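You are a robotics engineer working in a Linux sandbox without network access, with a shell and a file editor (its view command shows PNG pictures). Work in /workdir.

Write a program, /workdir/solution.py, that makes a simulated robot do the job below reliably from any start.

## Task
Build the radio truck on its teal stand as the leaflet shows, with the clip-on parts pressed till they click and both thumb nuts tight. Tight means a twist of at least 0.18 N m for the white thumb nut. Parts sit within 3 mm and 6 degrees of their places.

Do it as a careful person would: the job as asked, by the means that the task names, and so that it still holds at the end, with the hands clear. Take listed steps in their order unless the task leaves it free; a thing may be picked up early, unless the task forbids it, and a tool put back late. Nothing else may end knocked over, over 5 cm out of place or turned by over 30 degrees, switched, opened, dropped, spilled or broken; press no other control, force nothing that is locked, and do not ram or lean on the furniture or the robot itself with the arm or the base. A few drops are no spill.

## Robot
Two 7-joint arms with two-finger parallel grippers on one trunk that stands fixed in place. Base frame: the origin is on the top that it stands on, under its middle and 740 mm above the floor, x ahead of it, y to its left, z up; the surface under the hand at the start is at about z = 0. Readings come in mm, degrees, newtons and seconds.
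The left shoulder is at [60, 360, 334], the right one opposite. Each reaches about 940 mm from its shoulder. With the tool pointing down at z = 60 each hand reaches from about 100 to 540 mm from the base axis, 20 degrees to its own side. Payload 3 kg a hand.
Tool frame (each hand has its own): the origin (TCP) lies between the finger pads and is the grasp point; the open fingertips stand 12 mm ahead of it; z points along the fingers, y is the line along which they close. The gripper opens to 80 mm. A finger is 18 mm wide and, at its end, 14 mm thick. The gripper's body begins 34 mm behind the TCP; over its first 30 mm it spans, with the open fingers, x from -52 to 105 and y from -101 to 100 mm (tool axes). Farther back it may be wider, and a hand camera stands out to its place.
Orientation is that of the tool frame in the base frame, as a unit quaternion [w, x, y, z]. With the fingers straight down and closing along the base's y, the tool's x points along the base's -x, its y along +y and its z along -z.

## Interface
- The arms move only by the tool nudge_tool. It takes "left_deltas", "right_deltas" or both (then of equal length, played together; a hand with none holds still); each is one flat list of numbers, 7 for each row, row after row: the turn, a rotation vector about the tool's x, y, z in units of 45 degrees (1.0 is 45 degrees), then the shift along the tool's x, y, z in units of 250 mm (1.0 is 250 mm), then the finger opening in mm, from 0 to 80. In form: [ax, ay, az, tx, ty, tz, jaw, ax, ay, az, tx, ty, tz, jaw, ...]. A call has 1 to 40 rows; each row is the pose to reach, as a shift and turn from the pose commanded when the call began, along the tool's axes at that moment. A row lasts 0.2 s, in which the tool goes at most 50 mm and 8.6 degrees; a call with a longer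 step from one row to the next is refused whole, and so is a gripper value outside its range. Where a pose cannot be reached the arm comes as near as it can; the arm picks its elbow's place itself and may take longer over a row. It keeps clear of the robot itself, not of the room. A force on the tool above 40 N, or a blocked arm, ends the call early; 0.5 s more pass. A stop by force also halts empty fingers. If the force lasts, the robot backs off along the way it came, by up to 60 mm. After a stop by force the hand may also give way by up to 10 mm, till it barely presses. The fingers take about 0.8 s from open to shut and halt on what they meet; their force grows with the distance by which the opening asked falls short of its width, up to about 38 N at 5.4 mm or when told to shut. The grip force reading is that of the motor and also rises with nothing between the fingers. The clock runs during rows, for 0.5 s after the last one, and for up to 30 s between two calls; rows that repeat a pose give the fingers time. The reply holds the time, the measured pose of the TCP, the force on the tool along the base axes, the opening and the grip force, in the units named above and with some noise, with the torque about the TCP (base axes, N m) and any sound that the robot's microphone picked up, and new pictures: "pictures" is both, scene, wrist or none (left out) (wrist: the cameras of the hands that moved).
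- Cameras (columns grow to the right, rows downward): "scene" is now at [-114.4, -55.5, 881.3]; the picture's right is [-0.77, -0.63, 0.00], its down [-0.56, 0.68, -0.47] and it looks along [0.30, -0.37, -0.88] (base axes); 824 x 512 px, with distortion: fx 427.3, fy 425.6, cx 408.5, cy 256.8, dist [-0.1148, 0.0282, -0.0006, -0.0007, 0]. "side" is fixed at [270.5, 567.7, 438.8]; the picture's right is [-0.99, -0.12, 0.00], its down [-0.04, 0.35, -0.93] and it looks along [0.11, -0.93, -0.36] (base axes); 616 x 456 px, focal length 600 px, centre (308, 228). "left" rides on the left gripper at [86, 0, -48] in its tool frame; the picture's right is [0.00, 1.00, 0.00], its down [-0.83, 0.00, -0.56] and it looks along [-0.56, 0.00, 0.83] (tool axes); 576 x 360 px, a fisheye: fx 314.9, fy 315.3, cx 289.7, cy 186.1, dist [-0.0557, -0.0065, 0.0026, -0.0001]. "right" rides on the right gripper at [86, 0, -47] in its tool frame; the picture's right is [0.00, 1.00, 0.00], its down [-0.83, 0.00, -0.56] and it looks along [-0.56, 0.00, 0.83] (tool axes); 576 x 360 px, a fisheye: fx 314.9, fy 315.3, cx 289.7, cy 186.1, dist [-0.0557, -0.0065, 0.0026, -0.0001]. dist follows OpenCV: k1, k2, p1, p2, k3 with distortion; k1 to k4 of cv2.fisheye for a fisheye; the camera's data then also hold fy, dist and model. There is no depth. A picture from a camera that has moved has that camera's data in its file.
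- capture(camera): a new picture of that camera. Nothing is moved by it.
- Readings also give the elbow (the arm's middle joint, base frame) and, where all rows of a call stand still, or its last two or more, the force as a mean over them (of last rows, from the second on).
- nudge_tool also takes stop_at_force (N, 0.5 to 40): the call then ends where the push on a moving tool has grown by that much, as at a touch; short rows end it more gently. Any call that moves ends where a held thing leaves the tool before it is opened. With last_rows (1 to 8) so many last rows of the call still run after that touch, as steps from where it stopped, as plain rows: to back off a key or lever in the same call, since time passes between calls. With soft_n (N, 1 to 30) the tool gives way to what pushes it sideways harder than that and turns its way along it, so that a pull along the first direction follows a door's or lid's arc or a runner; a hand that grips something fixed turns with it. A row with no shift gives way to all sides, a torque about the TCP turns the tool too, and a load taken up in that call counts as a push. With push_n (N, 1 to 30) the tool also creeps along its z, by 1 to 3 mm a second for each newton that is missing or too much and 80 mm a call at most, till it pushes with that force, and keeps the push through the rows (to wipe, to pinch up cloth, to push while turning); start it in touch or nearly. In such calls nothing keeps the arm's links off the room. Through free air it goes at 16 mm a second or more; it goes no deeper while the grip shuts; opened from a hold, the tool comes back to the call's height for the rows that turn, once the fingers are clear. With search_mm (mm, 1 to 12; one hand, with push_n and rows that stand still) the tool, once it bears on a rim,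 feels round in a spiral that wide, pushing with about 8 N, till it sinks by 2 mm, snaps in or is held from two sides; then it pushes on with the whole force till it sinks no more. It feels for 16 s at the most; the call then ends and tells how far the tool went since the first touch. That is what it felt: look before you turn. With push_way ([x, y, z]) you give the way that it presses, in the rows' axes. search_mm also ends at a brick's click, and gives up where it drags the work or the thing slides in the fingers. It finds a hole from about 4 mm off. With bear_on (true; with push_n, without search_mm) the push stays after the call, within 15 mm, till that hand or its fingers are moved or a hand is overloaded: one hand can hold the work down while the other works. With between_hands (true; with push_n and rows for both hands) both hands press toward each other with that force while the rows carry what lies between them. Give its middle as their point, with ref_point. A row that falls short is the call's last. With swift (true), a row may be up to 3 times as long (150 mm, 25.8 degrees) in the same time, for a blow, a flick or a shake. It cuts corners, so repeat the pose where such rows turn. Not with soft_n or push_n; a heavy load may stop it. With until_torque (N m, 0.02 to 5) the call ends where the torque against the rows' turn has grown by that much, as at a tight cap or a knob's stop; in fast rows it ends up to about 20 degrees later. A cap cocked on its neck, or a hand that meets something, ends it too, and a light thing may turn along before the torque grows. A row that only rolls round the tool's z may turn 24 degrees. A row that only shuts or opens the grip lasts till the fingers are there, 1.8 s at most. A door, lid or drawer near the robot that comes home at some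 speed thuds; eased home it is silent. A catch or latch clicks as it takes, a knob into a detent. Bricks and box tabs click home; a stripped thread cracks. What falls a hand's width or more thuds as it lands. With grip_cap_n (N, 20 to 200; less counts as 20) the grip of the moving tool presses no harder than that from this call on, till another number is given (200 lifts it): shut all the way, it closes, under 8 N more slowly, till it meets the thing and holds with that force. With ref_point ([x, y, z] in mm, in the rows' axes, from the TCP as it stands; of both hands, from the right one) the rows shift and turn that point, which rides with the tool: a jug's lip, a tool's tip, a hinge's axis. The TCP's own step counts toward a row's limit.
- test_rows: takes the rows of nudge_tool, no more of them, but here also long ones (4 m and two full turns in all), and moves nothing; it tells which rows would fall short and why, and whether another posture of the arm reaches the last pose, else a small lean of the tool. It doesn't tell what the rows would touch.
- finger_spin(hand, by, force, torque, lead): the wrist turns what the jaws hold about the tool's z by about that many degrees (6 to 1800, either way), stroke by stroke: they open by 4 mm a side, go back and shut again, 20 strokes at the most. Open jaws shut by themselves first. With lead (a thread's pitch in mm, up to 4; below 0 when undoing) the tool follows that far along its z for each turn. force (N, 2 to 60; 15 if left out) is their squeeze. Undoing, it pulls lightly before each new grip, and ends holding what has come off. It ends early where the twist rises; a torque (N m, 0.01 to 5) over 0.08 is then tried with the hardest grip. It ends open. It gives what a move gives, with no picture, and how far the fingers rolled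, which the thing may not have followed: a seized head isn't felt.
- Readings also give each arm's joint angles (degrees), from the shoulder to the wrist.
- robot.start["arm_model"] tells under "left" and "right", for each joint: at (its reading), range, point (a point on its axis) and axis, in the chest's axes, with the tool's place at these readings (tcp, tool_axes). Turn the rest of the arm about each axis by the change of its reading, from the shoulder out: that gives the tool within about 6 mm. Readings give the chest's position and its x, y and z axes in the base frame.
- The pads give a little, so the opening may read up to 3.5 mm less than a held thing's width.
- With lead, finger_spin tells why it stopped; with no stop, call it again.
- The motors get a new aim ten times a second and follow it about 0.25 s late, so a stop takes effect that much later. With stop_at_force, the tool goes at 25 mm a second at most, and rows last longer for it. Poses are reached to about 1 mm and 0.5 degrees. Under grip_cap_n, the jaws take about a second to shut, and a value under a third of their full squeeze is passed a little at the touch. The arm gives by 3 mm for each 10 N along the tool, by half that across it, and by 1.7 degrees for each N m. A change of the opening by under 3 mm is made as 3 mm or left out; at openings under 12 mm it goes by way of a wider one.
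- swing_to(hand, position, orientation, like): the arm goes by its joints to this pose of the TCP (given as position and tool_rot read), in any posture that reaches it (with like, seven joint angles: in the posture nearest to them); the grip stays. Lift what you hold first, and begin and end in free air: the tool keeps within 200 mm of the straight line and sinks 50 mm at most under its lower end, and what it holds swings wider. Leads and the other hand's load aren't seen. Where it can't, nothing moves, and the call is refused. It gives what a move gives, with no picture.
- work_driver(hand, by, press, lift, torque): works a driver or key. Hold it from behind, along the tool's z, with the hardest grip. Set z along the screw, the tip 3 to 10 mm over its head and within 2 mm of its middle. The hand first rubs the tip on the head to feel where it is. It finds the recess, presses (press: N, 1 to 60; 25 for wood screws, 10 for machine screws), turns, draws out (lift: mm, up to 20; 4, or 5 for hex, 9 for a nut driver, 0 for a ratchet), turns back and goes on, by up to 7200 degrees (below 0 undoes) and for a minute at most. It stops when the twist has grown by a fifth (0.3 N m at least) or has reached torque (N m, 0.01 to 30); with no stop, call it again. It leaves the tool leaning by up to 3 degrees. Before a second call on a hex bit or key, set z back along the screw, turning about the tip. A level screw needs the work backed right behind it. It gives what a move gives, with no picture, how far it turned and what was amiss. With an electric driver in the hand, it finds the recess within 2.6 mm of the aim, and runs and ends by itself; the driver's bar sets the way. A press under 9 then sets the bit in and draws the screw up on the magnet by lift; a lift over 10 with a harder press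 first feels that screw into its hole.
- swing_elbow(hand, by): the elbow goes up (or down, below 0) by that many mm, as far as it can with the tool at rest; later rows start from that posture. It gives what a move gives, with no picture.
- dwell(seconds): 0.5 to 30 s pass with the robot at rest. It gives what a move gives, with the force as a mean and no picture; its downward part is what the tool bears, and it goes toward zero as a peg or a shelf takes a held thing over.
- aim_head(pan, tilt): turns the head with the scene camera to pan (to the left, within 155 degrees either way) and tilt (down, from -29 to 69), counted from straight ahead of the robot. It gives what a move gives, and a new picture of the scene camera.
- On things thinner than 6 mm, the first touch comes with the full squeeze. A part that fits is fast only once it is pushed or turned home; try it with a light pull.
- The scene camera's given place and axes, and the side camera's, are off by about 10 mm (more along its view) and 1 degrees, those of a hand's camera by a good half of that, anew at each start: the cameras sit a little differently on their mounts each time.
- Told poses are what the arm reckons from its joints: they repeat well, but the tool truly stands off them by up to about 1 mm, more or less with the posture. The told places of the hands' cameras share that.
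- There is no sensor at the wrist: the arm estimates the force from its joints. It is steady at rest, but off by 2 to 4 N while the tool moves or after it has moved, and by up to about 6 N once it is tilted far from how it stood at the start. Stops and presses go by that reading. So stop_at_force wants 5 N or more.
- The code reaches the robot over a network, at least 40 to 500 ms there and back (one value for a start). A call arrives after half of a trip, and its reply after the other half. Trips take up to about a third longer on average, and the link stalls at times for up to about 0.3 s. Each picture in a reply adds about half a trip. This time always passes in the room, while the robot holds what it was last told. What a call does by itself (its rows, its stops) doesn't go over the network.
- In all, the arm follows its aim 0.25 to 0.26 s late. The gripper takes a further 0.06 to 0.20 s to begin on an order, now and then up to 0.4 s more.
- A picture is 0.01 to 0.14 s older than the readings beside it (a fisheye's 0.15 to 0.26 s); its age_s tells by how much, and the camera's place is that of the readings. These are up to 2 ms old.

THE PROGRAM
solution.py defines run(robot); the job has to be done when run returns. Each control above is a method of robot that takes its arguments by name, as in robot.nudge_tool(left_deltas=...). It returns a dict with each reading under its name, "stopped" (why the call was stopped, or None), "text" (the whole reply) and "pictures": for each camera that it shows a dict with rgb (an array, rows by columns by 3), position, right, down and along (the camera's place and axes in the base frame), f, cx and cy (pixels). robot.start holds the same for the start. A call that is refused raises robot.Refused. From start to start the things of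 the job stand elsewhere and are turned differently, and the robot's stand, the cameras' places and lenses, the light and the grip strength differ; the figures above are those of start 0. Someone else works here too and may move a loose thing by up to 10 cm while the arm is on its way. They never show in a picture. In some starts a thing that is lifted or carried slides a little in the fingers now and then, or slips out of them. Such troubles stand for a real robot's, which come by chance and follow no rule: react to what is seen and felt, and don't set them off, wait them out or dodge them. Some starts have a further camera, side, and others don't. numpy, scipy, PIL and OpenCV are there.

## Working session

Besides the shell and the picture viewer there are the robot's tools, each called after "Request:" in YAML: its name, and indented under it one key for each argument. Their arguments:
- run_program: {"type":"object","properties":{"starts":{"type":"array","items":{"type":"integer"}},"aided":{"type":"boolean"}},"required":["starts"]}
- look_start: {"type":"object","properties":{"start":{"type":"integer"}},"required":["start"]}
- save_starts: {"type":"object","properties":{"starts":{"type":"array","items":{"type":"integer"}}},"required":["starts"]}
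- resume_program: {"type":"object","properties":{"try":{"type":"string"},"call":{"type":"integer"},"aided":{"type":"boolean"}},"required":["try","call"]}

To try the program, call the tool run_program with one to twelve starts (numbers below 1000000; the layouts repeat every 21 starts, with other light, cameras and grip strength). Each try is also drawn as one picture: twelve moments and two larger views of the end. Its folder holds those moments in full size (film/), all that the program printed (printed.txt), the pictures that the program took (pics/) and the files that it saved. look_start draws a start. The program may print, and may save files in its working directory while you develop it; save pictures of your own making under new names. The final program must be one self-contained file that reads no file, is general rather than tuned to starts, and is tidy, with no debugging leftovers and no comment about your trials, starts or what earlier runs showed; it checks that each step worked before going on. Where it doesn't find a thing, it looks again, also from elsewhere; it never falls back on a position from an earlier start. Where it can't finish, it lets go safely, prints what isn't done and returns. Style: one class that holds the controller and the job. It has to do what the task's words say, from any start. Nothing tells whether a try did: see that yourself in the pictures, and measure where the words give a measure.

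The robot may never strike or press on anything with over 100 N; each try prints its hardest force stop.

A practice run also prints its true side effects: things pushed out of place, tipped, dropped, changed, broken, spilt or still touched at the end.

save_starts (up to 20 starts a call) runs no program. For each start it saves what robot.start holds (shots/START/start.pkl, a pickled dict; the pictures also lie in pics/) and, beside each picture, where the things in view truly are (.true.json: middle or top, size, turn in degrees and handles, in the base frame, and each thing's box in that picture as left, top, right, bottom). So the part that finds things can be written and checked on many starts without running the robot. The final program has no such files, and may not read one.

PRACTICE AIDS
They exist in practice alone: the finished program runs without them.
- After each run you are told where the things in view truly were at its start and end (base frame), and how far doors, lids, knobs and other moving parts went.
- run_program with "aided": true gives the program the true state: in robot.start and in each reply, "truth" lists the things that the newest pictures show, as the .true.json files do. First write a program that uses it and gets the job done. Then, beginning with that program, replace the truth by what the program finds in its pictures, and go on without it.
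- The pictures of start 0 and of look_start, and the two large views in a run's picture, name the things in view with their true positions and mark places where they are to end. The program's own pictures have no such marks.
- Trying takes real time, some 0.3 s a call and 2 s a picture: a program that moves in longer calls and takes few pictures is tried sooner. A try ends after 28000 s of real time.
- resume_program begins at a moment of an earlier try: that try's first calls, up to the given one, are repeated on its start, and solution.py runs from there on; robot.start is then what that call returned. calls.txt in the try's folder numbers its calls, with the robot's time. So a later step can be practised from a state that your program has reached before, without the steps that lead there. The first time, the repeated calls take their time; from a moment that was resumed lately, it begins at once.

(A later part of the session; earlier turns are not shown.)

Request:
run_program:
  starts: [0,1,2,8]
  aided: true

```text
start 0: the program ran to its end; ended at 4502 s after 1958 calls; force stops 0; side effects: none; picture: runs/056_start0/film.png
truly, at the start (base frame, mm): truck chassis middle [148.0, -654.0, 33.0], turned 62.0 degrees; truck battery middle [476.0, -225.0, 9.0], turned 69.0 degrees; plain axle middle [259.0, -236.0, 28.0], turned 0.0 degrees; geared axle middle [355.0, -148.0, 27.0], turned -10.0 degrees; truck body middle [342.0, -565.0, 18.0], turned -103.0 degrees; spare wheel middle [494.0, 17.0, 9.0], turned 78.0 degrees; truck motor middle [412.0, -339.0, 10.0], turned 166.0 degrees; radio receiver middle [279.0, -414.0, 8.0], turned -80.0 degrees; truck bumper middle [398.0, -400.0, 7.0], turned 92.0 degrees; bull bar middle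 [620.0, -656.0, 13.0], turned -31.0 degrees; white thumb nut middle [200.0, -397.0, 7.0], turned 59.0 degrees; white thumb nut middle [465.0, -383.0, 7.0], turned -6.0 degrees; truck seat middle [534.0, -621.0, 17.0], turned -95.0 degrees; roll bar middle [397.0, -16.0, 6.0], turned -97.0 degrees; truck aerial middle [433.0, -158.0, 46.0], turned -67.0 degrees; exhaust stack middle [230.0, -150.0, 7.0], turned 173.0 degrees
truly, at the end (base frame, mm): truck chassis middle [325.0, -300.0, 67.0], turned -90.0 degrees; truck battery middle [325.0, -290.0, 51.0], turned 90.0 degrees; plain axle middle [325.0, -372.0, 53.0], turned -90.0 degrees; geared axle middle [325.0, -228.0, 53.0], turned -90.0 degrees; truck body middle [326.0, -300.0, 74.0], turned -90.0 degrees; spare wheel middle [325.0, -211.0, 79.0], turned 80.0 degrees; truck motor middle [328.0, -243.0, 52.0], turned -90.0 degrees; radio receiver middle [325.0, -337.0, 50.0], turned 90.0 degrees; truck bumper middle [325.0, -186.0, 49.0], turned -90.0 degrees; bull bar middle [325.0, -415.0, 62.0], turned -90.0 degrees; white thumb nut middle [325.0, -210.0, 95.0], turned -152.0 degrees; white thumb nut middle [325.0, -390.0, 95.0], turned 173.0 degrees; truck seat middle [326.0, -290.0, 91.0], turned -90.0 degrees; roll bar middle [326.0, -253.0, 100.0], turned 90.0 degrees; truck aerial middle [341.0, -354.0, 134.0], turned -7.0 degrees; exhaust stack middle [309.0, -354.0, 109.0], turned -78.0 degrees
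The spare wheel slipped out of the fingers.
The roll bar slipped out of the fingers.
The beacon slipped out of the fingers.
Not fitted: beacon, beacon
calls 1950 3171 s cpu 685 MB 957

start 1: the program ran to its end; ended at 2533 s after 1019 calls; force stops 0; side effects: none; picture: runs/056_start1/film.png
truly, at the start (base frame, mm): truck chassis middle [195.0, -251.0, 33.0], turned 110.0 degrees; truck battery middle [469.0, 296.0, 9.0], turned -65.0 degrees; plain axle middle [124.0, 156.0, 27.0], turned -150.0 degrees; geared axle middle [359.0, 279.0, 27.0], turned -130.0 degrees; truck body middle [342.0, -358.0, 18.0], turned 83.0 degrees; spare wheel middle [403.0, 153.0, 9.0], turned -148.0 degrees; truck motor middle [425.0, 62.0, 10.0], turned 23.0 degrees; radio receiver middle [214.0, 17.0, 8.0], turned 114.0 degrees; truck bumper middle [328.0, -166.0, 7.0], turned -1.0 degrees; bull bar middle [434.0, -66.0, 13.0], turned -112.0 degrees; white thumb nut middle [402.0, -2.0, 7.0], turned 54.0 degrees; white thumb nut middle [182.0, -33.0, 7.0], turned -31.0 degrees; truck seat middle [243.0, -70.0, 17.0], turned -95.0 degrees; roll bar middle [219.0, 302.0, 6.0], turned 157.0 degrees; truck aerial middle [469.0, 158.0, 46.0], turned -107.0 degrees; exhaust stack middle [295.0, 126.0, 7.0], turned 124.0 degrees
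truly, at the end (base frame, mm): truck chassis middle [325.0, 0.0, 67.0], turned -90.0 degrees; truck battery middle [325.0, 10.0, 51.0], turned 90.0 degrees; plain axle middle [324.0, -72.0, 53.0], turned -90.0 degrees; geared axle middle [326.0, 72.0, 53.0], turned -90.0 degrees; truck body middle [325.0, 1.0, 74.0], turned -90.0 degrees; spare wheel middle [326.0, 89.0, 79.0], turned 135.0 degrees; truck motor middle [328.0, 57.0, 52.0], turned -90.0 degrees; radio receiver middle [325.0, -37.0, 50.0], turned -91.0 degrees; truck bumper middle [325.0, 114.0, 49.0], turned -90.0 degrees; bull bar middle [325.0, -115.0, 62.0], turned -90.0 degrees; white thumb nut middle [325.0, 90.0, 95.0], turned 86.0 degrees; white thumb nut middle [325.0, -90.0, 95.0], turned -92.0 degrees; truck seat middle [325.0, 11.0, 91.0], turned -91.0 degrees; roll bar middle [325.0, 48.0, 100.0], turned 91.0 degrees; truck aerial middle [341.0, -53.0, 134.0], turned 42.0 degrees; exhaust stack middle [309.0, -53.0, 109.0], turned -53.0 degrees
The bumper slipped out of the fingers.
The truck is built.
calls 1019 1650 s cpu 263 MB 1184

start 2: the program ran to its end; ended at 3885 s after 1405 calls; force stops 0; side effects: none; picture: runs/056_start2/film.png
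truly, at the start (base frame, mm): truck chassis middle [126.0, -189.0, 33.0], turned 5.0 degrees; truck battery middle [526.0, -225.0, 9.0], turned 148.0 degrees; plain axle middle [311.0, 117.0, 28.0], turned -99.0 degrees; geared axle middle [242.0, 260.0, 27.0], turned 122.0 degrees; truck body middle [424.0, -343.0, 18.0], turned 0.0 degrees; spare wheel middle [465.0, 85.0, 9.0], turned 72.0 degrees; truck motor middle [427.0, -35.0, 10.0], turned 27.0 degrees; radio receiver middle [398.0, -188.0, 8.0], turned -156.0 degrees; truck bumper middle [458.0, -137.0, 7.0], turned 147.0 degrees; bull bar middle [457.0, -266.0, 13.0], turned -177.0 degrees; white thumb nut middle [461.0, 17.0, 7.0], turned -81.0 degrees; white thumb nut middle [193.0, -30.0, 7.0], turned 180.0 degrees; truck seat middle [332.0, -238.0, 17.0], turned 17.0 degrees; roll bar middle [449.0, 278.0, 6.0], turned -80.0 degrees; truck aerial middle [363.0, 211.0, 46.0], turned -54.0 degrees; exhaust stack middle [276.0, -9.0, 7.0], turned 168.0 degrees
truly, at the end (base frame, mm): truck chassis middle [325.0, 0.0, 67.0], turned -90.0 degrees; truck battery middle [325.0, 10.0, 51.0], turned 90.0 degrees; plain axle middle [325.0, -71.0, 53.0], turned 89.0 degrees; geared axle middle [326.0, 73.0, 53.0], turned -90.0 degrees; truck body middle [424.0, -343.0, 18.0], turned 0.0 degrees; spare wheel middle [465.0, 85.0, 9.0], turned 72.0 degrees; truck motor middle [329.0, 58.0, 52.0], turned -90.0 degrees; radio receiver middle [325.0, -37.0, 50.0], turned 90.0 degrees; truck bumper middle [305.0, 173.0, 7.0], turned 52.0 degrees; bull bar middle [457.0, -266.0, 13.0], turned -177.0 degrees; white thumb nut middle [461.0, 17.0, 7.0], turned -81.0 degrees; white thumb nut middle [400.0, -249.0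, 7.0], turned 90.0 degrees; truck seat middle [332.0, -238.0, 17.0], turned 17.0 degrees; roll bar middle [449.0, 278.0, 6.0], turned -80.0 degrees; truck aerial middle [363.0, 211.0, 46.0], turned -54.0 degrees; exhaust stack middle [276.0, -9.0, 7.0], turned 168.0 degrees
The bumper slipped out of the fingers.
The bumper slipped out of the fingers.
Not fitted: bumper, bull bar, body, spare wheel, nut, nut, roll bar, seat, exhaust, aerial, cab, beacon, beacon
calls 1405 3291 s cpu 1652 MB 2946

start 8: the program ran to its end; ended at 1691 s after 576 calls; force stops 0; side effects: none; picture: runs/056_start8/film.png
truly, at the start (base frame, mm): truck chassis middle [230.0, -303.0, 33.0], turned -91.0 degrees; truck battery middle [180.0, -58.0, 9.0], turned 21.0 degrees; plain axle middle [39.0, 136.0, 27.0], turned -71.0 degrees; geared axle middle [401.0, 226.0, 27.0], turned 156.0 degrees; truck body middle [304.0, -407.0, 18.0], turned 90.0 degrees; spare wheel middle [519.0, 288.0, 9.0], turned 65.0 degrees; truck motor middle [145.0, 105.0, 10.0], turned -139.0 degrees; radio receiver middle [397.0, 111.0, 8.0], turned -123.0 degrees; truck bumper middle [304.0, -118.0, 7.0], turned 73.0 degrees; bull bar middle [372.0, -266.0, 13.0], turned -172.0 degrees; white thumb nut middle [164.0, -286.0, 7.0], turned 40.0 degrees; white thumb nut middle [73.0, -109.0, 7.0], turned -24.0 degrees; truck seat middle [435.0, -303.0, 17.0], turned 48.0 degrees; roll bar middle [285.0, 166.0, 6.0], turned 140.0 degrees; truck aerial middle [480.0, 65.0, 46.0], turned -84.0 degrees; exhaust stack middle [404.0, -26.0, 7.0], turned 56.0 degrees
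truly, at the end (base frame, mm): truck chassis middle [325.0, 0.0, 67.0], turned -90.0 degrees; truck battery middle [325.0, 10.0, 51.0], turned -89.0 degrees; plain axle middle [325.0, -72.0, 53.0], turned -89.0 degrees; geared axle middle [325.0, 72.0, 53.0], turned -90.0 degrees; truck body middle [304.0, -407.0, 18.0], turned 90.0 degrees; spare wheel middle [519.0, 288.0, 9.0], turned 65.0 degrees; truck motor middle [328.0, 57.0, 52.0], turned -90.0 degrees; radio receiver middle [325.0, -37.0, 50.0], turned 90.0 degrees; truck bumper middle [325.0, 114.0, 49.0], turned -90.0 degrees; bull bar middle [325.0, -115.0, 62.0], turned -90.0 degrees; white thumb nut middle [164.0, -286.0, 7.0], turned 40.0 degrees; white thumb nut middle [73.0, -109.0, 7.0], turned -24.0 degrees; truck seat middle [435.0, -303.0, 17.0], turned 48.0 degrees; roll bar middle [236.0, 231.0, 6.0], turned 30.0 degrees; truck aerial middle [480.0, 65.0, 46.0], turned -84.0 degrees; exhaust stack middle [404.0, -26.0, 7.0], turned 56.0 degrees
The motor slipped out of the fingers.
Not fitted: body, spare wheel, nut, nut, roll bar, seat, exhaust, aerial, cab, beacon, beacon
calls 576 1252 s cpu 544 MB 1574
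```

View /workdir/runs/056_start1/film.png

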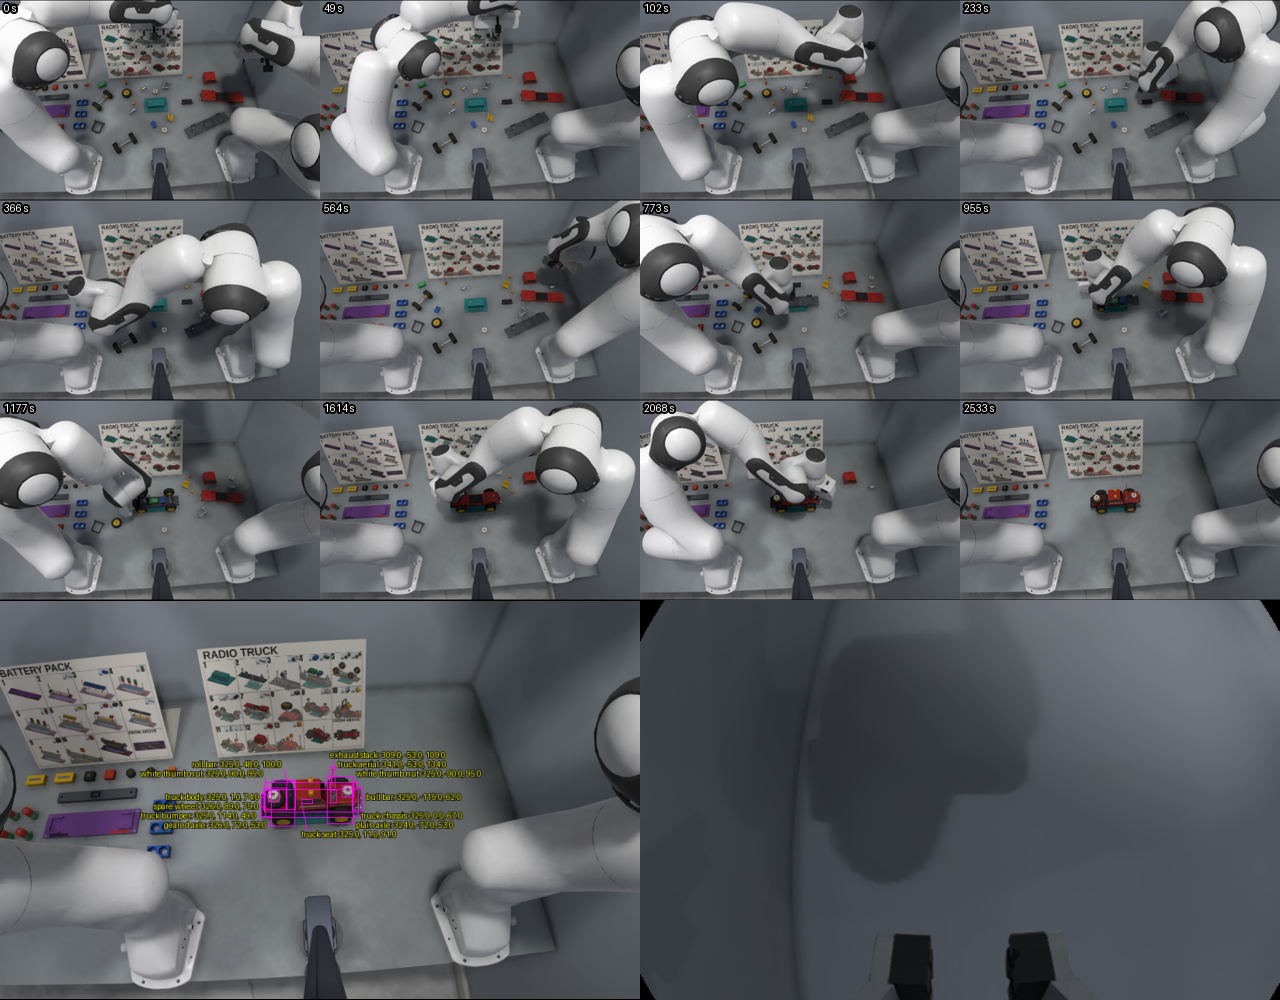

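```bash
cd /workdir; cat > dev/lg.sh <<'EOF'
#!/bin/bash
# lg.sh RUN_startS from to : log lines without routine ones
awk -v a=${2:-0} -v b=${3:-99999} '$1>=a && $1<=b' /workdir/runs/$1*/log.txt | grep -v "^[0-9]* \(carrier\|tipped\|spin\|sink\|shut\|pushed\|steady\|--\) " | grep -v " grip .* $" | grep -v "heard: snap\|stopped nudge row .*touch\|stopped finge" | awk '!($2=="place" && $(NF-7)+0>0.5)' | awk '!($2=="inspect" && $(NF-7)+0<2.5 && $(NF-6)+0>0.5)' | cut -c1-${W:-150}
EOF
dev/lg.sh 056_start1 | head -90
```

```text
21 mount left [3.6 0.7 8.8 -0.7 -0.4 -0.0] [324.6 0.1 -0.3] [0.63 2315]
72 mount right [-4.0 -2.7 4.1 -0.3 1.0 0.1] [325.8 0.1 -0.1] [0.62 2288]
87 shift seat right 0.85 0.13 [429.13 -171.91]
103 shift bull bar left 1.79 2.73 [248.68 -241.83]
111 shift bull bar left 2.60 2.73 [248.68 -241.83]
118 shift bull bar right 2.57 2.73 [248.68 -241.83]
141 shift spare wheel right 1.10 0.34 [235.00 202.59]
158 shift receiver right 1.44 0.38 [310.00 202.59]
175 shift beacon left 0.82 0.13 [385.00 -202.41]
195 shift exhaust right 1.72 3.13 [400.00 -448.31]
203 replan [4.09 2.61]
203 shift exhaust right 1.63 3.13 [400.00 -448.31]
223 shift nut right 0.95 0.40 [460.00 -442.41]
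240 shift bumper left 0.99 0.97 [440.65 -7.41]
259 == chassis left 2.34 [49 0 16 13 0 180] 8.00 4.00 [8 7]
283 grip [-0.6 0.9 2.3] 0.38 SLID
295 == motor left 1.51 [8 3 20 0 0 0] 8.00 2.00 [0 0]
320 pecks [0.61] at [0.0 0.0 0.0] [0.1 0.2 -0.0]
329 shift battery right 1.26 0.56 [475.00 307.59]
348 == battery left 0.56 [0 0 20 0 0 0] 8.00 4.00 [0 0]
375 == receiver right 0.38 [0 0 17 0 0 0] 8.00 4.00 [0 0]
397 pecks [0.75] at [0.0 0.0 0.0] [-0.0 0.0 0.0]
402 == geared axle right 0.00 [0 43 4 0 0 90] 8.00 4.00 [0 0]
430 == plain axle right 0.84 [0 43 -4 -125 -125 -4] 8.00 4.00 [15 4]
460 == bumper left 1.18 [-8 0 15 -25 0 178] 8.00 4.00 [15 15]
470   SLIP None []
492 found bumper 0.67 [388.2 -67.3 12.4] [1.0 -0.0 0.0]
492 seek bumper 10 []
492 shift bumper left 3.27 1.91 [164.35 -142.41]
494    heard: thud
494 place bumper 0.37 [0.0 -0.9 -3.1 0.4 -0.0 -0.0] 6
518 found bumper 1.22 [452.9 -49.5 6.8] [-0.0 0.0 1.0]
518 seek bumper 12 []
518 == bumper left 1.36 [-7 0 16 -25 0 178] 8.00 4.00 [15 15]
547 pecks [3.5 3.1 3.0 3.3 3.1 2.9 2.1] at [-0.0 1.6 -0.0] [-0.9 1.6 -0.2]
580 pecks [1.0 1.0 0.4 0.8 0.4 0.6 0.3 0.4 0.5 1.8 2.5 2.9 2.8 2.8 2.4 1.8 1.3] at [-2.7 1.6 -0.8] [-3.0 1.6 -0.9]
591 thumb bumper left 1.22 [-1.0 0.0 24.0 0.0 0.0 150.0] 0.00
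608 == bull bar right 2.73 [16 0 11 0 56 0] 8.00 4.00 [33 56]
615 replan [4.52 0.35]
615 == bull bar right 2.82 [16 0 11 0 56 0] 8.00 4.00 [34 56]
644 pecks [2.4 4.7 4.7 2.3] at [-0.8 -0.8 -1.1] [-0.2 -0.4 -0.3]
653 == body left 0.83 [-9 0 17 0 8 0] 8.00 4.00 [8 7]
663 inspect battery 2.57 0.83 [-0.3 0.4 2.4 -0.4 0.2 0.1]
691 inspect body 2.75 1.12 [-1.5 -1.2 -1.0 0.1 0.2 -0.7]
691 == spare wheel right 0.39 [-1 0 17 0 -8 0] 8.00 4.00 [8 7]
714 grip [0.3 3.0 0.8] 0.58 SLID
727 == nut right 0.40 [0 0 15 0 0 0] 8.00 4.00 [0 0]
766 == nut left 1.10 [0 0 15 0 0 180] 8.00 4.00 [0 0]
794 grip [0.0 2.3 0.0] 0.59 SLID
808 shift roll bar right 1.33 3.82 [281.10 247.59]
830 == roll bar left 3.82 [-10 0 33 0 -48 0] 8.00 4.00 [48 48]
852 pecks [0.65] at [0.0 0.0 0.0] [-0.3 0.5 0.4]
857 == seat left 0.19 [0 0 15 0 0 0] 8.00 4.00 [0 0]
875 pecks [2.23] at [0.0 0.0 0.0] [-0.3 0.5 -0.0]
880 == exhaust right 3.13 [-10 0 19 0 -56 0] 8.00 4.00 [33 56]
902 pecks [1.41] at [0.0 0.0 0.0] [0.1 -0.1 -0.2]
907 == aerial left 0.20 [0 0 90 0 0 0] 8.00 4.00 [0 0]
928 pecks [2.05] at [0.0 0.0 0.0] [1.4 -0.0 -0.0]
933 == cab left 0.16 [-9 0 32 0 -8 0] 8.00 4.00 [8 7]
962 pecks [1.25] at [0.0 0.0 0.0] [-0.3 -0.1 0.0]
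967 == beacon left 0.13 [0 0 15 0 0 0] 8.00 4.00 [0 0]
987 pecks [1.81] at [0.0 0.0 0.0] [0.3 0.5 -0.0]
992 == beacon left 0.17 [0 0 15 0 0 0] 8.00 4.00 [0 0]
1012 pecks [1.17] at [0.0 0.0 0.0] [0.1 0.2 -0.0]
```

```bash
cd /workdir; dev/lg.sh 056_start8 | head -70; echo; dev/lg.sh 056_start2 300 | head -70
```

```text
22 mount left [-5.3 -3.7 6.1 0.1 0.1 -0.3] [324.8 1.1 -0.1] [0.63 2283]
73 mount right [-4.2 -4.1 1.3 -0.2 0.7 1.0] [324.0 -0.1 0.5] [0.64 2245]
88 shift bull bar right 0.71 2.13 [426.16 -414.11]
106 shift roll bar right 0.99 3.79 [209.97 216.44]
123 shift receiver left 0.75 0.38 [430.00 -234.11]
142 shift exhaust left 1.17 2.45 [374.55 -297.21]
144 replan [4.24 0.36]
144 shift exhaust left 1.15 2.45 [374.55 -297.21]
148 replan [4.59 0.22]
148 shift exhaust left 1.16 2.45 [374.55 -297.21]
152 replan [4.61 0.21]
152 shift exhaust left 1.15 2.45 [374.55 -297.21]
156 replan [4.80 0.42]
156 shift bumper left 1.01 0.97 [190.00 -124.76]
174 == chassis left 1.73 [-48 0 14 0 0 0] 8.00 4.00 [0 0]
206 shift motor left 3.85 1.66 [193.30 -189.11]
222   SLIP stopped in row 1 (left hand): the held thing left the tool; the commanded pose is now the measured one ['heard: thud']
245 found motor 1.06 [202.5 -185.7 9.3] [-0.0 0.0 1.0]
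245 seek motor 9 []
245 == motor left 1.97 [8 3 20 0 0 0] 8.00 2.00 [0 0]
268 pecks [0.31] at [0.0 0.0 0.0] [0.3 -0.2 -0.0]
278 == battery left 1.12 [1 0 20 0 8 0] 8.00 4.00 [7 7]
302 == receiver right 0.38 [0 0 17 0 0 0] 8.00 4.00 [0 0]
323 pecks [1.04] at [0.0 0.0 0.0] [-0.9 -0.3 -0.0]
328 == geared axle right 0.00 [0 43 4 0 0 90] 8.00 4.00 [0 0]
358 == plain axle right 0.85 [0 44 -4 -121 -121 -13] 8.00 4.00 [11 11]
387 == bumper left 1.21 [-13 0 16 -25 0 178] 8.00 4.00 [15 15]
413 pecks [1.32] at [0.0 0.0 0.0] [-0.0 -0.9 -0.0]
422 == bull bar right 2.13 [13 0 10 73 0 164] 8.00 4.00 [41 48]
427 replan [4.44 0.79]
427 no plan bull bar [425.9 -418.4 7.9] [1.0 0.0 0.0]
435 == bull bar right 2.13 [13 0 10 73 0 164] 8.00 4.00 [41 48]
437 replan [4.52 0.22]
437 no plan bull bar [425.9 -418.6 7.7] [1.0 -0.0 0.0]
445 == bull bar right 2.13 [13 0 10 73 0 164] 8.00 4.00 [41 48]
469 pecks [1.37] at [0.0 0.0 0.0] [-0.6 -0.8 0.6]
478 no plan body [303.5 -406.6 -0.3] [0.0 0.0 1.0]
486 no plan body [303.5 -406.6 -0.7] [-0.0 -0.0 1.0]
494 no plan body [303.6 -406.6 -0.8] [-0.0 -0.0 1.0]
500 no plan body [303.7 -406.6 -0.7] [-0.0 -0.0 1.0]
515 no plan body [303.7 -406.6 -0.7] [-0.0 -0.0 1.0]
524 no plan body [303.8 -406.6 -0.7] [-0.0 -0.0 1.0]
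530 no plan body [303.8 -406.6 -0.6] [-0.0 -0.0 1.0]
536 no plan body [303.8 -406.6 -0.6] [-0.0 -0.0 1.0]
544 no plan body [303.8 -406.6 -0.7] [-0.0 -0.0 1.0]
552 no plan body [303.8 -406.6 -0.7] [-0.0 -0.0 1.0]
560 no plan body [303.8 -406.6 -0.7] [-0.0 -0.0 1.0]
568 no plan body [303.8 -406.5 -0.6] [-0.0 -0.0 1.0]

300 == receiver right 0.72 [0 0 20 0 0 180] 8.00 4.00 [0 0]
322 pecks [1.42] at [0.0 0.0 0.0] [-0.2 0.2 0.0]
327 == geared axle right 0.57 [0 43 -4 -125 -125 -4] 8.00 4.00 [15 4]
359 == plain axle right 0.00 [0 43 4 0 0 90] 8.00 4.00 [0 0]
388 shift bumper right 1.45 20 [460.00 -409.60]
407 shift bumper right 0.65 20 [460.00 -409.60]
423 shift bumper right 0.65 20 [460.00 -409.60]
439 shift bumper right 0.65 20 [460.00 -409.60]
455 shift bumper right 0.65 20 [460.00 -409.60]
471 shift bumper right 0.65 20 [460.00 -409.60]
487 no plan bumper [460.0 -409.6 12.3] [-0.0 0.0 -1.0]
496 review exhaust 0.46
496 shift bumper right 0.83 20 [460.00 -409.60]
512 shift bumper right 0.65 20 [460.00 -409.60]
514 replan [4.48 0.07]
514 shift bumper right 0.65 20 [460.00 -409.60]
530 shift bumper right 0.65 20 [460.00 -409.60]
546 shift bumper right 0.65 20 [460.00 -409.60]
548 replan [4.36 0.30]
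548 shift bumper right 0.66 20 [460.00 -409.60]
564 no plan bumper [460.0 -409.6 12.3] [-0.0 0.0 -1.0]
573 place bumper 0.49 [0.8 -2.9 0.1 -0.0 0.0 -0.1] 4
573 review bumper 0.49
573 review exhaust 0.47
573 shift bumper right 0.67 20 [460.00 -418.77]
575 place bumper 0.45 [-0.0 -0.1 0.1 -0.0 0.0 -0.0] 5
577 place bumper 0.37 [-0.0 -0.0 0.1 -0.0 0.0 -0.0] 6
604 review exhaust 0.44
604 found bumper 0.85 [457.1 -413.6 6.2] [-0.0 0.0 1.0]
604 seek bumper 12 []
604 shift bumper right 0.76 1.19 [400.00 -418.53]
607 replan [23.58 177.75]
607 shift bumper right 0.95 1.19 [400.00 -418.53]
609 replan [24.08 179.06]
609 shift bumper right 0.78 1.19 [400.00 -418.53]
611 place bumper 0.43 [-0.5 0.1 -0.0 0.0 -0.0 1.3] 3
613 place bumper 0.44 [-0.1 -0.0 -0.1 -0.0 -0.0 0.4] 4
626 == bumper left 1.19 [-13 0 16 0 -16 0] 8.00 4.00 [15 15]
632 place bumper 0.47 [1.6 -0.0 -0.0 0.0 -0.1 -0.5] 1
642 grip [3.1 9.6 0.0] 0.42 SLID
642 put back
649 == bumper left 1.80 [-13 0 16 -25 0 178] 8.00 4.00 [15 15]
652 place bumper 0.41 [1.5 -0.2 -0.0 -0.0 0.0 0.3] 1
654 place bumper 0.30 [0.1 0.9 -0.1 0.0 -0.0 0.2] 2
683 review exhaust 0.50
683 found bumper 1.04 [401.2 -415.3 6.2] [-0.0 -0.0 -1.0]
683 seek bumper 12 []
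683 shift bumper right 0.90 20 [460.00 -418.77]
687 replan [8.68 177.45]
687 shift bumper left 7.80 6.10 [261.87 -258.77]
697 replan [6.91 178.78]
697 shift bumper right 0.93 20 [460.00 -418.77]
718 shift bumper right 0.64 20 [460.00 -418.77]
734 shift bumper right 0.64 20 [460.00 -418.77]
738 place bumper 0.50 [0.1 -0.1 0.1 -0.0 -0.0 -0.0] 2
750 shift bumper right 0.64 20 [460.00 -418.77]
754 place bumper 0.50 [0.2 -0.2 0.1 -0.0 -0.0 -0.5] 2
766 no plan bumper [460.0 -418.8 12.3] [-0.0 0.0 -1.0]
775 review exhaust 0.42
775 review cab 0.47
775 shift bumper right 0.80 20 [460.00 -418.77]
791 shift bumper right 0.64 20 [460.00 -418.77]
795 place bumper 0.50 [-0.2 0.2 0.1 -0.0 0.0 0.4] 2
807 shift bumper right 0.64 20 [460.00 -418.77]
823 shift bumper right 0.64 20 [460.00 -418.77]
825 replan [4.40 1.19]
825 shift bumper right 0.64 20 [460.00 -418.77]
841 shift bumper right 0.64 20 [460.00 -418.77]
843 replan [4.50 0.18]
843 no plan bumper [464.5 -418.3 12.3] [-0.0 0.0 -1.0]
```

```bash
cd /workdir; dev/lg.sh 056_start2 80 300 | head -30; echo; dev/lg.sh 056_start0 0 1300| grep -v "pecks \[[0-9.]*\] " | head -100
```

```text
82 shift plain axle right 1.00 0.00 [175.00 110.82]
103 shift cab left 1.25 0.53 [235.00 -279.18]
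110 place cab 0.13 [-3.9 1.6 -0.1 0.0 -0.0 3.3] 1
139 review exhaust 0.43
139 found cab 1.18 [263.2 -109.9 25.5] [-0.0 0.0 1.0]
139 seek cab 13 []
139 shift nut left 1.07 0.13 [400.00 -249.18]
157 shift bumper right 0.90 1.19 [400.00 -418.53]
171   SLIP stopped (right hand): the held thing left the tool; the commanded pose is now the measured one ['heard: thud']
193 review exhaust 0.45
193 found bumper 0.91 [400.0 -458.0 5.9] [-0.0 0.0 -1.0]
193 seek bumper 11 []
193 shift exhaust right 0.63 2.41 [454.10 -414.18]
195 replan [5.95 1.31]
195 shift exhaust right 0.63 2.41 [454.10 -414.18]
197 place exhaust 0.50 [0.1 5.5 -2.0 1.0 -0.0 -0.0] 7
197 replan [5.58 0.96]
197 shift exhaust right 0.63 2.41 [454.10 -414.18]
199 replan [6.43 0.14]
199 == chassis left 1.31 [21 0 16 0 8 0] 8.00 4.00 [7 7]
235 == motor left 1.91 [9 3 22 0 8 0] 8.00 2.00 [8 7]
253 pecks [1.56] at [0.0 0.0 0.0] [-0.1 0.1 -0.0]
258 thumb motor left 1.00 [6.5 1.0 32.8 -0.0 -9.0 -0.0] 0.00
275 == battery left 0.56 [0 0 20 0 0 0] 8.00 4.00 [0 0]
300 == receiver right 0.72 [0 0 20 0 0 180] 8.00 4.00 [0 0]

21 mount left [-1.7 -0.7 5.4 -0.5 0.3 0.5] [325.6 -299.3 -0.5] [0.45 2317]
64 mount right [-1.9 -1.6 -0.4 -0.6 0.7 0.5] [324.6 -299.3 0.0] [0.59 2360]
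86 shift aerial left 0.52 0.22 [235.00 -36.75]
105 shift plain axle right 1.20 0.38 [475.00 -711.75]
135 shift geared axle right 0.88 0.00 [430.00 -81.75]
156 shift cab right 2.48 0.72 [130.00 -156.75]
167   refused swing_to right
170 grip [-3.7 2.8 2.3] 0.45 SLID
175 shift receiver right 1.51 0.70 [325.00 23.25]
178   short right [372.6 -297.4 127.4] [94.7 114.7 -9.5] 36.76 [39 -12 -48 174 -62 2 -17] [(row 11: the arm would meet the robot's body; short by 21.0
183   stopped nudge row 3 (right hand): the arm was blocked (arm near the robot's body)
183 shift receiver right 1.66 0.70 [325.00 23.25]
196   refused swing_to right
197   refused swing_to right
198   refused swing_to right
199 put back
199   refused swing_to right
206 shift receiver left 2.19 0.70 [325.00 23.25]
229 shift battery left 1.52 0.65 [295.00 -96.75]
233 place battery 0.43 [0.0 0.7 0.2 -0.0 -0.0 -1.3] 6
235 place battery 0.40 [-0.1 -0.6 0.1 0.1 -0.0 2.0] 7
248 shift beacon left 2.35 0.36 [325.00 -36.75]
263 grip [0.3 0.0 14.3] 0.54 SLID
263 put back
270 shift beacon left 2.65 0.36 [325.00 -36.75]
282 grip [0.0 1.0 13.5] 0.54 SLID
282 put back
289 shift beacon left 2.73 0.36 [325.00 -36.75]
306 shift beacon right 4.68 0.92 [205.00 -216.75]
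326 shift exhaust right 1.75 2.55 [415.00 -567.65]
330 replan [4.19 1.30]
330 shift exhaust right 1.83 2.55 [415.00 -567.65]
334 replan [5.84 0.19]
334 shift exhaust right 1.85 2.55 [415.00 -567.65]
338 replan [6.02 0.90]
338 shift exhaust right 1.86 2.55 [415.00 -567.65]
342 replan [5.68 0.76]
342 shift nut left 3.55 1.30 [265.00 23.25]
360 grip [1.0 2.7 0.8] 0.58 SLID
365 shift nut right 2.02 1.24 [175.00 8.25]
385 shift bumper right 2.82 1.07 [342.17 -130.52]
397 grip [0.0 0.0 27.0] 0.27 SLID
397 put back
404 shift bumper right 3.05 1.07 [342.17 -130.52]
417 grip [4.6 -1.9 0.0] 0.33 SLID
422 == chassis right 1.72 [21 0 16 13 0 180] 8.00 4.00 [7 7]
443   refused swing_to right
463 == motor left 1.51 [8 3 20 0 0 0] 8.00 2.00 [0 0]
498 == battery left 0.65 [0 0 20 0 0 0] 8.00 4.00 [0 0]
522 == receiver left 0.70 [0 0 17 0 0 0] 8.00 4.00 [0 0]
551 pecks [1.7 4.7 1.8] at [-1.4 0.8 0.0] [-0.3 1.2 0.0]
556 == geared axle left 0.00 [0 43 4 0 0 90] 8.00 4.00 [0 0]
558 replan [5.46 0.29]
558 == geared axle left 0.00 [0 43 4 0 0 90] 8.00 4.00 [0 0]
587 == plain axle right 0.48 [0 44 -4 -121 -121 -13] 8.00 4.00 [12 19]
592 replan [5.00 1.45]
592 == plain axle right 0.48 [0 44 -4 -121 -121 -13] 8.00 4.00 [12 19]
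621 == bumper left 1.15 [-13 0 16 -25 0 178] 8.00 4.00 [15 15]
626 replan [4.15 1.07]
626 == bumper left 1.18 [-13 0 16 -25 0 178] 8.00 4.00 [15 15]
658 shift bull bar right 0.49 2.30 [443.68 -612.33]
677 == bull bar right 2.30 [16 0 11 0 56 0] 8.00 4.00 [33 56]
689 grip [0.2 0.4 -3.0] 0.71 SLID
722 pecks [0.1 1.8 2.0 2.0 0.4] at [0.0 0.0 0.0] [0.1 -0.3 0.1]
743 pecks [0.4 2.5 2.3 2.0 0.9] at [0.0 0.0 0.0] [0.2 0.5 0.3]
750 put back
759 == bull bar right 3.08 [18 0 27 73 0 164] 8.00 4.00 [41 48]
764 == bull bar right 3.48 [16 0 11 0 56 0] 8.00 4.00 [33 56]
785   short left [610.1 8.6 567.7] [-0.8 -2.8 -1.5] 0.16 [31 5 2 85 0 68 2] []
798 grip [0.4 0.6 -2.3] 0.58 SLID
811 pecks [1.7 1.6 3.3 3.4 1.7] at [0.0 0.0 0.0] [-0.2 -0.1 -0.3]
820 shift body right 0.54 1.79 [339.05 -561.20]
837 == body right 1.79 [7 0 16 -37 0 176] 8.00 4.00 [23 24]
861 grip [-1.3 -0.7 0.0] 0.54 SLID
874 == spare wheel left 0.31 [0 0 17 0 0 0] 8.00 4.00 [0 0]
896   SLIP stopped (left hand): the held thing left the tool; the commanded pose is now the measured one ['heard: thud']
921 found spare wheel 1.51 [484.1 -10.1 9.4] [-0.0 0.0 1.0]
921 seek spare wheel 12 []
921 == spare wheel left 0.31 [0 0 17 0 0 0] 8.00 4.00 [0 0]
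954 == nut left 0.70 [0 0 15 0 0 0] 8.00 4.00 [0 0]
995 inspect nut 2.57 1.07 [0.5 2.4 -1.3 -0.4 0.0 0.0]
995 == nut left 1.84 [0 0 15 0 0 180] 8.00 4.00 [0 0]
1037 == roll bar right 3.28 [10 0 40 85 0 159] 8.00 4.00 [40 56]
1050   SLIP stopped (right hand): the held thing left the tool; the commanded pose is now the measured one ['heard: thud']
1076 found roll bar 1.39 [388.6 -143.9 6.9] [1.0 0.0 -0.1]
1076 seek roll bar 12 []
1076 == roll bar right 3.33 [10 0 40 85 0 159] 8.00 4.00 [40 56]
1103 shift seat right 0.55 0.48 [430.87 -66.25]
1118 grip [-4.0 1.7 -9.0] 0.33 SLID
1123 == seat left 0.48 [0 0 15 0 0 0] 8.00 4.00 [0 0]
1125   refused swing_to left
1128 replan [7.13 1.34]
1128 == seat left 0.48 [0 0 15 0 0 0] 8.00 4.00 [0 0]
1143 grip [3.0 1.7 0.0] 0.24 SLID
1145 grip [0.3 7.0 0.8] 0.21 SLID
1175 pecks [0.4 0.1 0.2 0.8 0.6 -0.3 0.3 0.5 0.2 0.4 0.5 0.6 0.1 0.5 0.3 0.4 -0.3 0.8 -0.2 0.8 0.5] at [0.0 0.0 0.0] [-0.3 0.4 0.0]
1181 inspect seat 19.69 0.50 [2.6 2.8 1.2 -0.4 24.0 11.8]
1192 inspect seat 18.06 0.52 [3.2 -0.4 1.7 -13.0 23.5 0.5]
1192 shift seat left 1.00 0.48 [415.87 -66.25]
1197 replan [7.41 4.70]
```

```bash
cd /workdir; dev/lg.sh 056_start0 1197 2000| head -90
```

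```text
1197 replan [7.41 4.70]
1197 == seat left 1.63 [-4 0 25 0 0 0] 8.00 4.00 [25 0]
1199 replan [4.15 1.40]
1199 shift seat left 1.09 0.48 [415.87 -66.25]
1203 replan [8.16 5.15]
1203 shift seat left 1.11 0.48 [415.87 -66.25]
1217 grip [1.2 6.7 0.0] 0.50 SLID
1222 == seat left 0.48 [0 0 15 0 0 0] 8.00 4.00 [0 0]
1226 replan [4.17 0.83]
1226 == seat left 0.48 [0 0 15 0 0 0] 8.00 4.00 [0 0]
1247 pecks [1.49] at [0.0 0.0 0.0] [0.1 0.4 0.0]
1259 pecks [1.5 3.5 3.8 4.1 1.3] at [0.0 0.0 0.0] [-0.2 -0.2 -0.0]
1264 shift aerial left 0.28 0.22 [265.00 -6.75]
1280 shift exhaust left 0.83 2.34 [374.55 -69.85]
1282 replan [5.55 0.46]
1282 shift exhaust left 0.83 2.34 [374.55 -69.85]
1298 == exhaust right 2.34 [-10 0 20 0 -48 0] 8.00 4.00 [41 48]
1319 pecks [1.66] at [0.0 0.0 0.0] [0.4 0.4 -0.4]
1324 == aerial left 0.22 [0 0 90 0 0 180] 8.00 4.00 [0 0]
1346 pecks [2.10] at [0.0 0.0 0.0] [0.4 0.2 -0.0]
1357 pecks [1.9 4.6 4.8 1.9] at [-0.8 1.4 -0.0] [-0.3 1.5 -0.0]
1362 == cab left 0.78 [-1 0 32 0 -16 0] 8.00 4.00 [15 15]
1387 grip [11.3 1.0 -0.8] 0.22 SLID
1394 pecks [4.1 3.9 3.3 5.7 4.6 2.7] at [1.3 0.8 -0.4] [2.5 1.3 -0.7]
1398 grip [-2.0 7.0 0.0] 0.27 SLID
1411 pecks [6.6 6.4 5.7 5.9 5.7 5.6 5.7 5.6 5.5 0.3] at [2.7 0.0 -0.7] [2.8 0.2 -0.8]
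1417 inspect cab 6.81 0.79 [6.2 1.9 0.6 0.1 0.6 0.8]
1428 inspect cab 5.95 0.64 [5.8 -2.6 0.4 -1.3 -0.5 -0.3]
1428 == cab left 0.68 [-9 0 40 0 -16 0] 8.00 4.00 [16 15]
1456 grip [-0.2 0.0 17.2] 0.29 SLID
1476 pecks [8.2 8.2 7.9 8.3 8.2 8.1 8.1 8.3 7.9 8.0 8.1 8.0 8.5 8.2 8.2 7.9 7.7 7.3 5.2] at [-2.3 -1.6 1.5] [-1.7 -1.5 1.1]
1480 grip [2.0 2.0 -3.0] 0.25 SLID
1504 pecks [0.5 0.3 0.2 0.5 -0.5 0.2 0.1 0.4 0.6 0.5 0.3 0.6 -0.3 0.2 0.0 0.2 0.2 0.8 0.8 0.7 0.7] at [0.0 0.0 0.0] [-0.2 0.6 0.1]
1511 thumb cab left 0.17 [-10.2 -2.2 62.3 -4.7 -17.6 -29.8] 0.00
1521 == beacon left 0.68 [-3 0 16 0 8 0] 8.00 4.00 [8 7]
1529   SLIP None []
1553 seek beacon 10 [beacon]
1578   refused swing_to left
1619 seek beacon 28 [beacon]
1640   stopped swing stopped (left hand): the held thing left the tool
1640    heard: thud
1687 found beacon 0.72 [477.2 85.3 7.5] [0.0 0.0 1.0]
1687 seek beacon 28 []
1687 no plan beacon [477.2 85.3 -0.2] [0.0 0.0 1.0]
1697 place beacon 0.43 [-0.2 -3.7 0.0 -0.0 0.0 0.1] 9
1697 review beacon 0.43
1697 no plan beacon [477.0 81.6 -0.2] [0.0 0.0 1.0]
1706 place beacon 0.38 [-1.4 -0.0 0.1 -0.0 -0.0 -0.1] 13
1726 seek beacon 10 [beacon]
1791 found beacon 1.13 [94.4 -271.4 7.8] [-0.0 0.0 -1.0]
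1791 seek beacon 28 []
1791 no plan beacon [94.4 -271.4 15.5] [-0.0 0.0 -1.0]
1814 no plan beacon [94.4 -271.2 15.3] [-0.0 -0.0 -1.0]
1827 no plan beacon [94.4 -271.8 14.8] [-0.0 -0.0 -1.0]
1842 no plan beacon [94.4 -271.8 14.5] [-0.0 -0.0 -1.0]
1858 no plan beacon [94.5 -271.9 14.2] [-0.0 -0.0 -1.0]
1877 no plan beacon [94.5 -271.9 14.1] [-0.0 -0.0 -1.0]
1897 no plan beacon [94.5 -271.8 14.0] [-0.0 -0.0 -1.0]
1912 no plan beacon [94.5 -271.8 14.1] [-0.0 -0.0 -1.0]
1926 no plan beacon [94.5 -271.8 14.1] [-0.0 -0.0 -1.0]
1934   short left [161.2 -240.7 148.5] [-27.7 -9.5 17.0] 124.61 [55 24 20 130 -36 0 -146] [(row 1: the arm would meet the robot's body; short by 1.0 m
1936   short left [161.2 -240.8 148.5] [-22.6 -12.0 19.0] 132.62 [55 24 20 130 -36 0 -146] [(row 1: the arm would meet the robot's body; short by 1.0 
1938   short left [161.3 -240.8 148.5] [-22.5 -12.0 19.0] 132.62 [55 24 20 130 -36 0 -146] [(row 1: the arm would meet the robot's body; short by 1.0 
```

View /workdir/runs/056_start0/film.png

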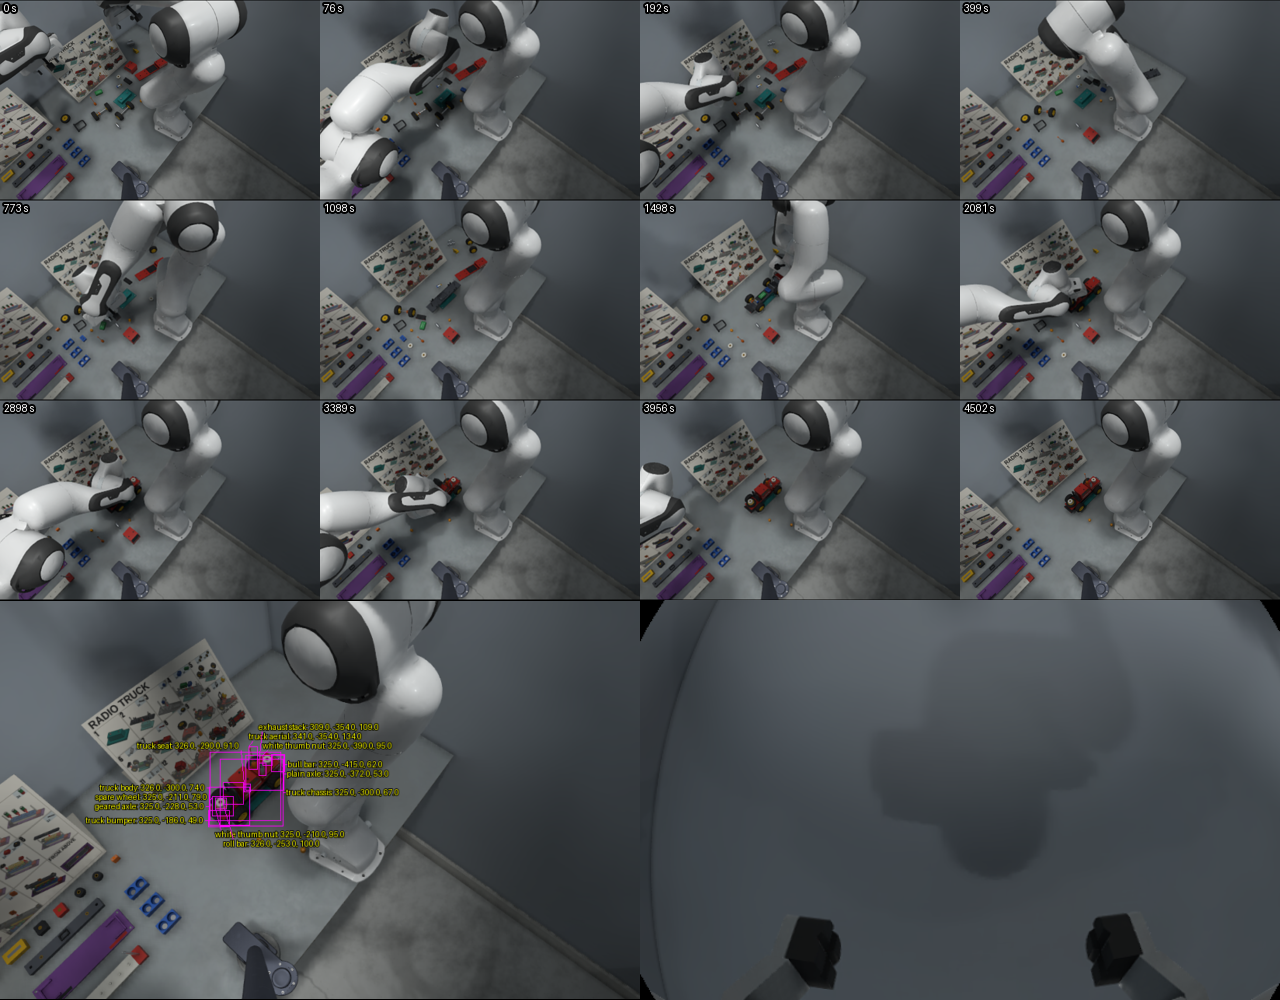

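```bash
cd /workdir/dev
cat multi.py; grep " grip \| shut " ../runs/056_start0/log.txt | awk '$1>1100 && $1<1510' | cut -c1-100
```

```text
"multi.py RUN:n:kind[:r] ... -> m1.png (overlay tiles)"
import sys,subprocess,cv2,numpy as np
from wrap import *
from sv import sheet
SH={}; V={}; ims=[]; S=int(__import__('os').environ.get('S',330)); cols=int(__import__('os').environ.get('C',5))
for a in sys.argv[1:]:
    run,ns,kind,*rest=a.split(':'); r=int(rest[0]) if rest else 80; vs=V.get(run) or V.setdefault(run,views_of(run))
    for n in map(int,ns.split(',')):
        v=dress(min(vs,key=lambda v:abs(v.n-n))); im=np.clip(255*(v.rgb[...,::-1]/np.percentile(v.rgb,99))**0.75,0,255).astype(np.uint8)
        th=[(SH.get(k) or SH.setdefault(k,make_shape(SOLIDS[k])),T,st,k) for k,T,st in v.things]
        c=np.array([288,180.]); z=S/2/r
        m=sorted([(st!='held',norm(T[:3,3]-v.tool[:3,3]),i) for i,(s,T,st,k) in enumerate(th) if k==kind.replace('_',' ')])
        if m: s,T=th[m[0][2]][:2]; c=project(v,apply(T,s.middle))
        M=np.array([[z,0,0],[0,z,0.]]); M[:,2]=z*(r-c); im=cv2.warpAffine(im,M,(S,S),flags=cv2.INTER_CUBIC if z>1 else cv2.INTER_AREA)
        for s,T,st,k in th if len(rest)<2 else []:
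            if norm(T[:3,3]-v.tool[:3,3])>330: continue
            pts=seen_edges(v,s,T,[(a,b) for a,b,_,_ in th if b is not T and norm(b[:3,3]-T[:3,3])<150],250)[0]
            for p in project(v,pts)@M[:,:2].T+M[:,2]: cv2.circle(im,(int(round(p[0])),int(round(p[1]))),int(z>1.5),(0,255,0) if st=='held' else (255,0,255),-1)
        cv2.putText(im,run.split('start')[-1]+':'+str(v.n),(3,14),0,0.5,(0,255,255),1); ims.append(im)
sheet(ims,min(cols,len(ims)),'/workdir/m1.png')
1111 shut 33.50 33.80 37.50 [0.0 0.0 0.8 0.2 -0.0 0.1]
1118 grip [-4.0 1.7 -9.0] 0.33 SLID
1134 shut 33.50 33.80 37.70 [-0.2 0.1 -0.2 -0.0 -0.1 0.2]
1140 grip [0.0 0.0 0.0] 0.30 
1141 grip [0.0 0.0 0.0] 0.31 
1143 grip [3.0 1.7 0.0] 0.24 SLID
1145 grip [0.3 7.0 0.8] 0.21 SLID
1151 grip [0.0 0.0 0.0] 0.06 
1153 grip [0.0 0.0 0.0] 0.20 
1211 shut 33.80 33.40 37.90 [0.1 -0.1 -0.2 -0.2 0.3 0.1]
1217 grip [1.2 6.7 0.0] 0.50 SLID
1234 shut 33.50 33.80 38.50 [0.2 0.3 -0.1 0.1 0.1 0.2]
1240 grip [0.0 0.0 0.0] 0.34 
1241 grip [0.0 0.0 0.0] 0.34 
1243 grip [0.0 0.0 0.0] 0.18 
1245 grip [0.0 0.0 0.0] 0.26 
1251 grip [0.0 0.0 0.0] 0.22 
1253 grip [0.0 0.0 0.0] 0.22 
1270 shut 5.10 5.80 38.20 [0.3 -0.1 -0.5 -0.1 0.0 -0.2]
1275 grip [0.0 0.0 0.0] 0.48 
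1288 shut 12.70 14 38.40 [0.0 0.1 0.6 -0.0 -0.2 -0.1]
1293 grip [0.0 0.0 0.0] 0.23 
1306 shut 12.70 14 37.90 [-0.2 -0.1 -0.6 0.2 0.1 0.1]
1312 grip [0.0 0.0 0.0] 0.20 
1313 grip [0.0 0.0 0.0] 0.19 
1315 grip [0.0 0.0 0.0] 0.23 
1317 grip [0.0 0.0 0.0] 0.16 
1333 shut 5.10 5.80 37.80 [0.2 -0.2 -0.5 0.2 -0.3 0.2]
1339 grip [0.0 0.0 0.0] 0.61 
1340 grip [0.0 0.0 0.0] 0.62 
1342 grip [0.0 0.0 0.0] 0.54 
1344 grip [0.0 0.0 0.0] 0.61 
1350 grip [0.0 0.0 0.0] 0.57 
1352 grip [0.0 0.0 0.0] 0.57 
1377 shut 53.20 53.60 37.50 [0.0 -0.0 -0.1 -0.1 0.1 0.1]
1382 grip [0.0 0.0 0.0] 0.42 
1383 grip [0.0 0.0 0.0] 0.40 
1385 grip [0.0 0.0 0.0] 0.39 
1387 grip [11.3 1.0 -0.8] 0.22 SLID
1398 grip [-2.0 7.0 0.0] 0.27 SLID
1400 grip [0.0 0.0 0.0] 0.28 
1446 shut 53.20 53.60 37.90 [0.2 0.7 -0.1 0.1 -0.1 0.2]
1451 grip [0.0 0.0 0.0] 0.25 
1452 grip [0.0 0.0 0.0] 0.27 
1454 grip [0.0 0.0 0.0] 0.27 
1456 grip [-0.2 0.0 17.2] 0.29 SLID
1480 grip [2.0 2.0 -3.0] 0.25 SLID
1482 grip [0.0 0.0 0.0] 0.15 
```

```bash
cd /workdir/dev; export OMP_NUM_THREADS=1 OPENBLAS_NUM_THREADS=1; S=300 C=4 python3 multi.py 056_start0:1112,1118,1135,1141,1143,1145:seat:110 056_start0:1378,1385,1387,1447,1454,1456:cab:170 | cut -c1-200 | head
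```

```text
(no output)
```

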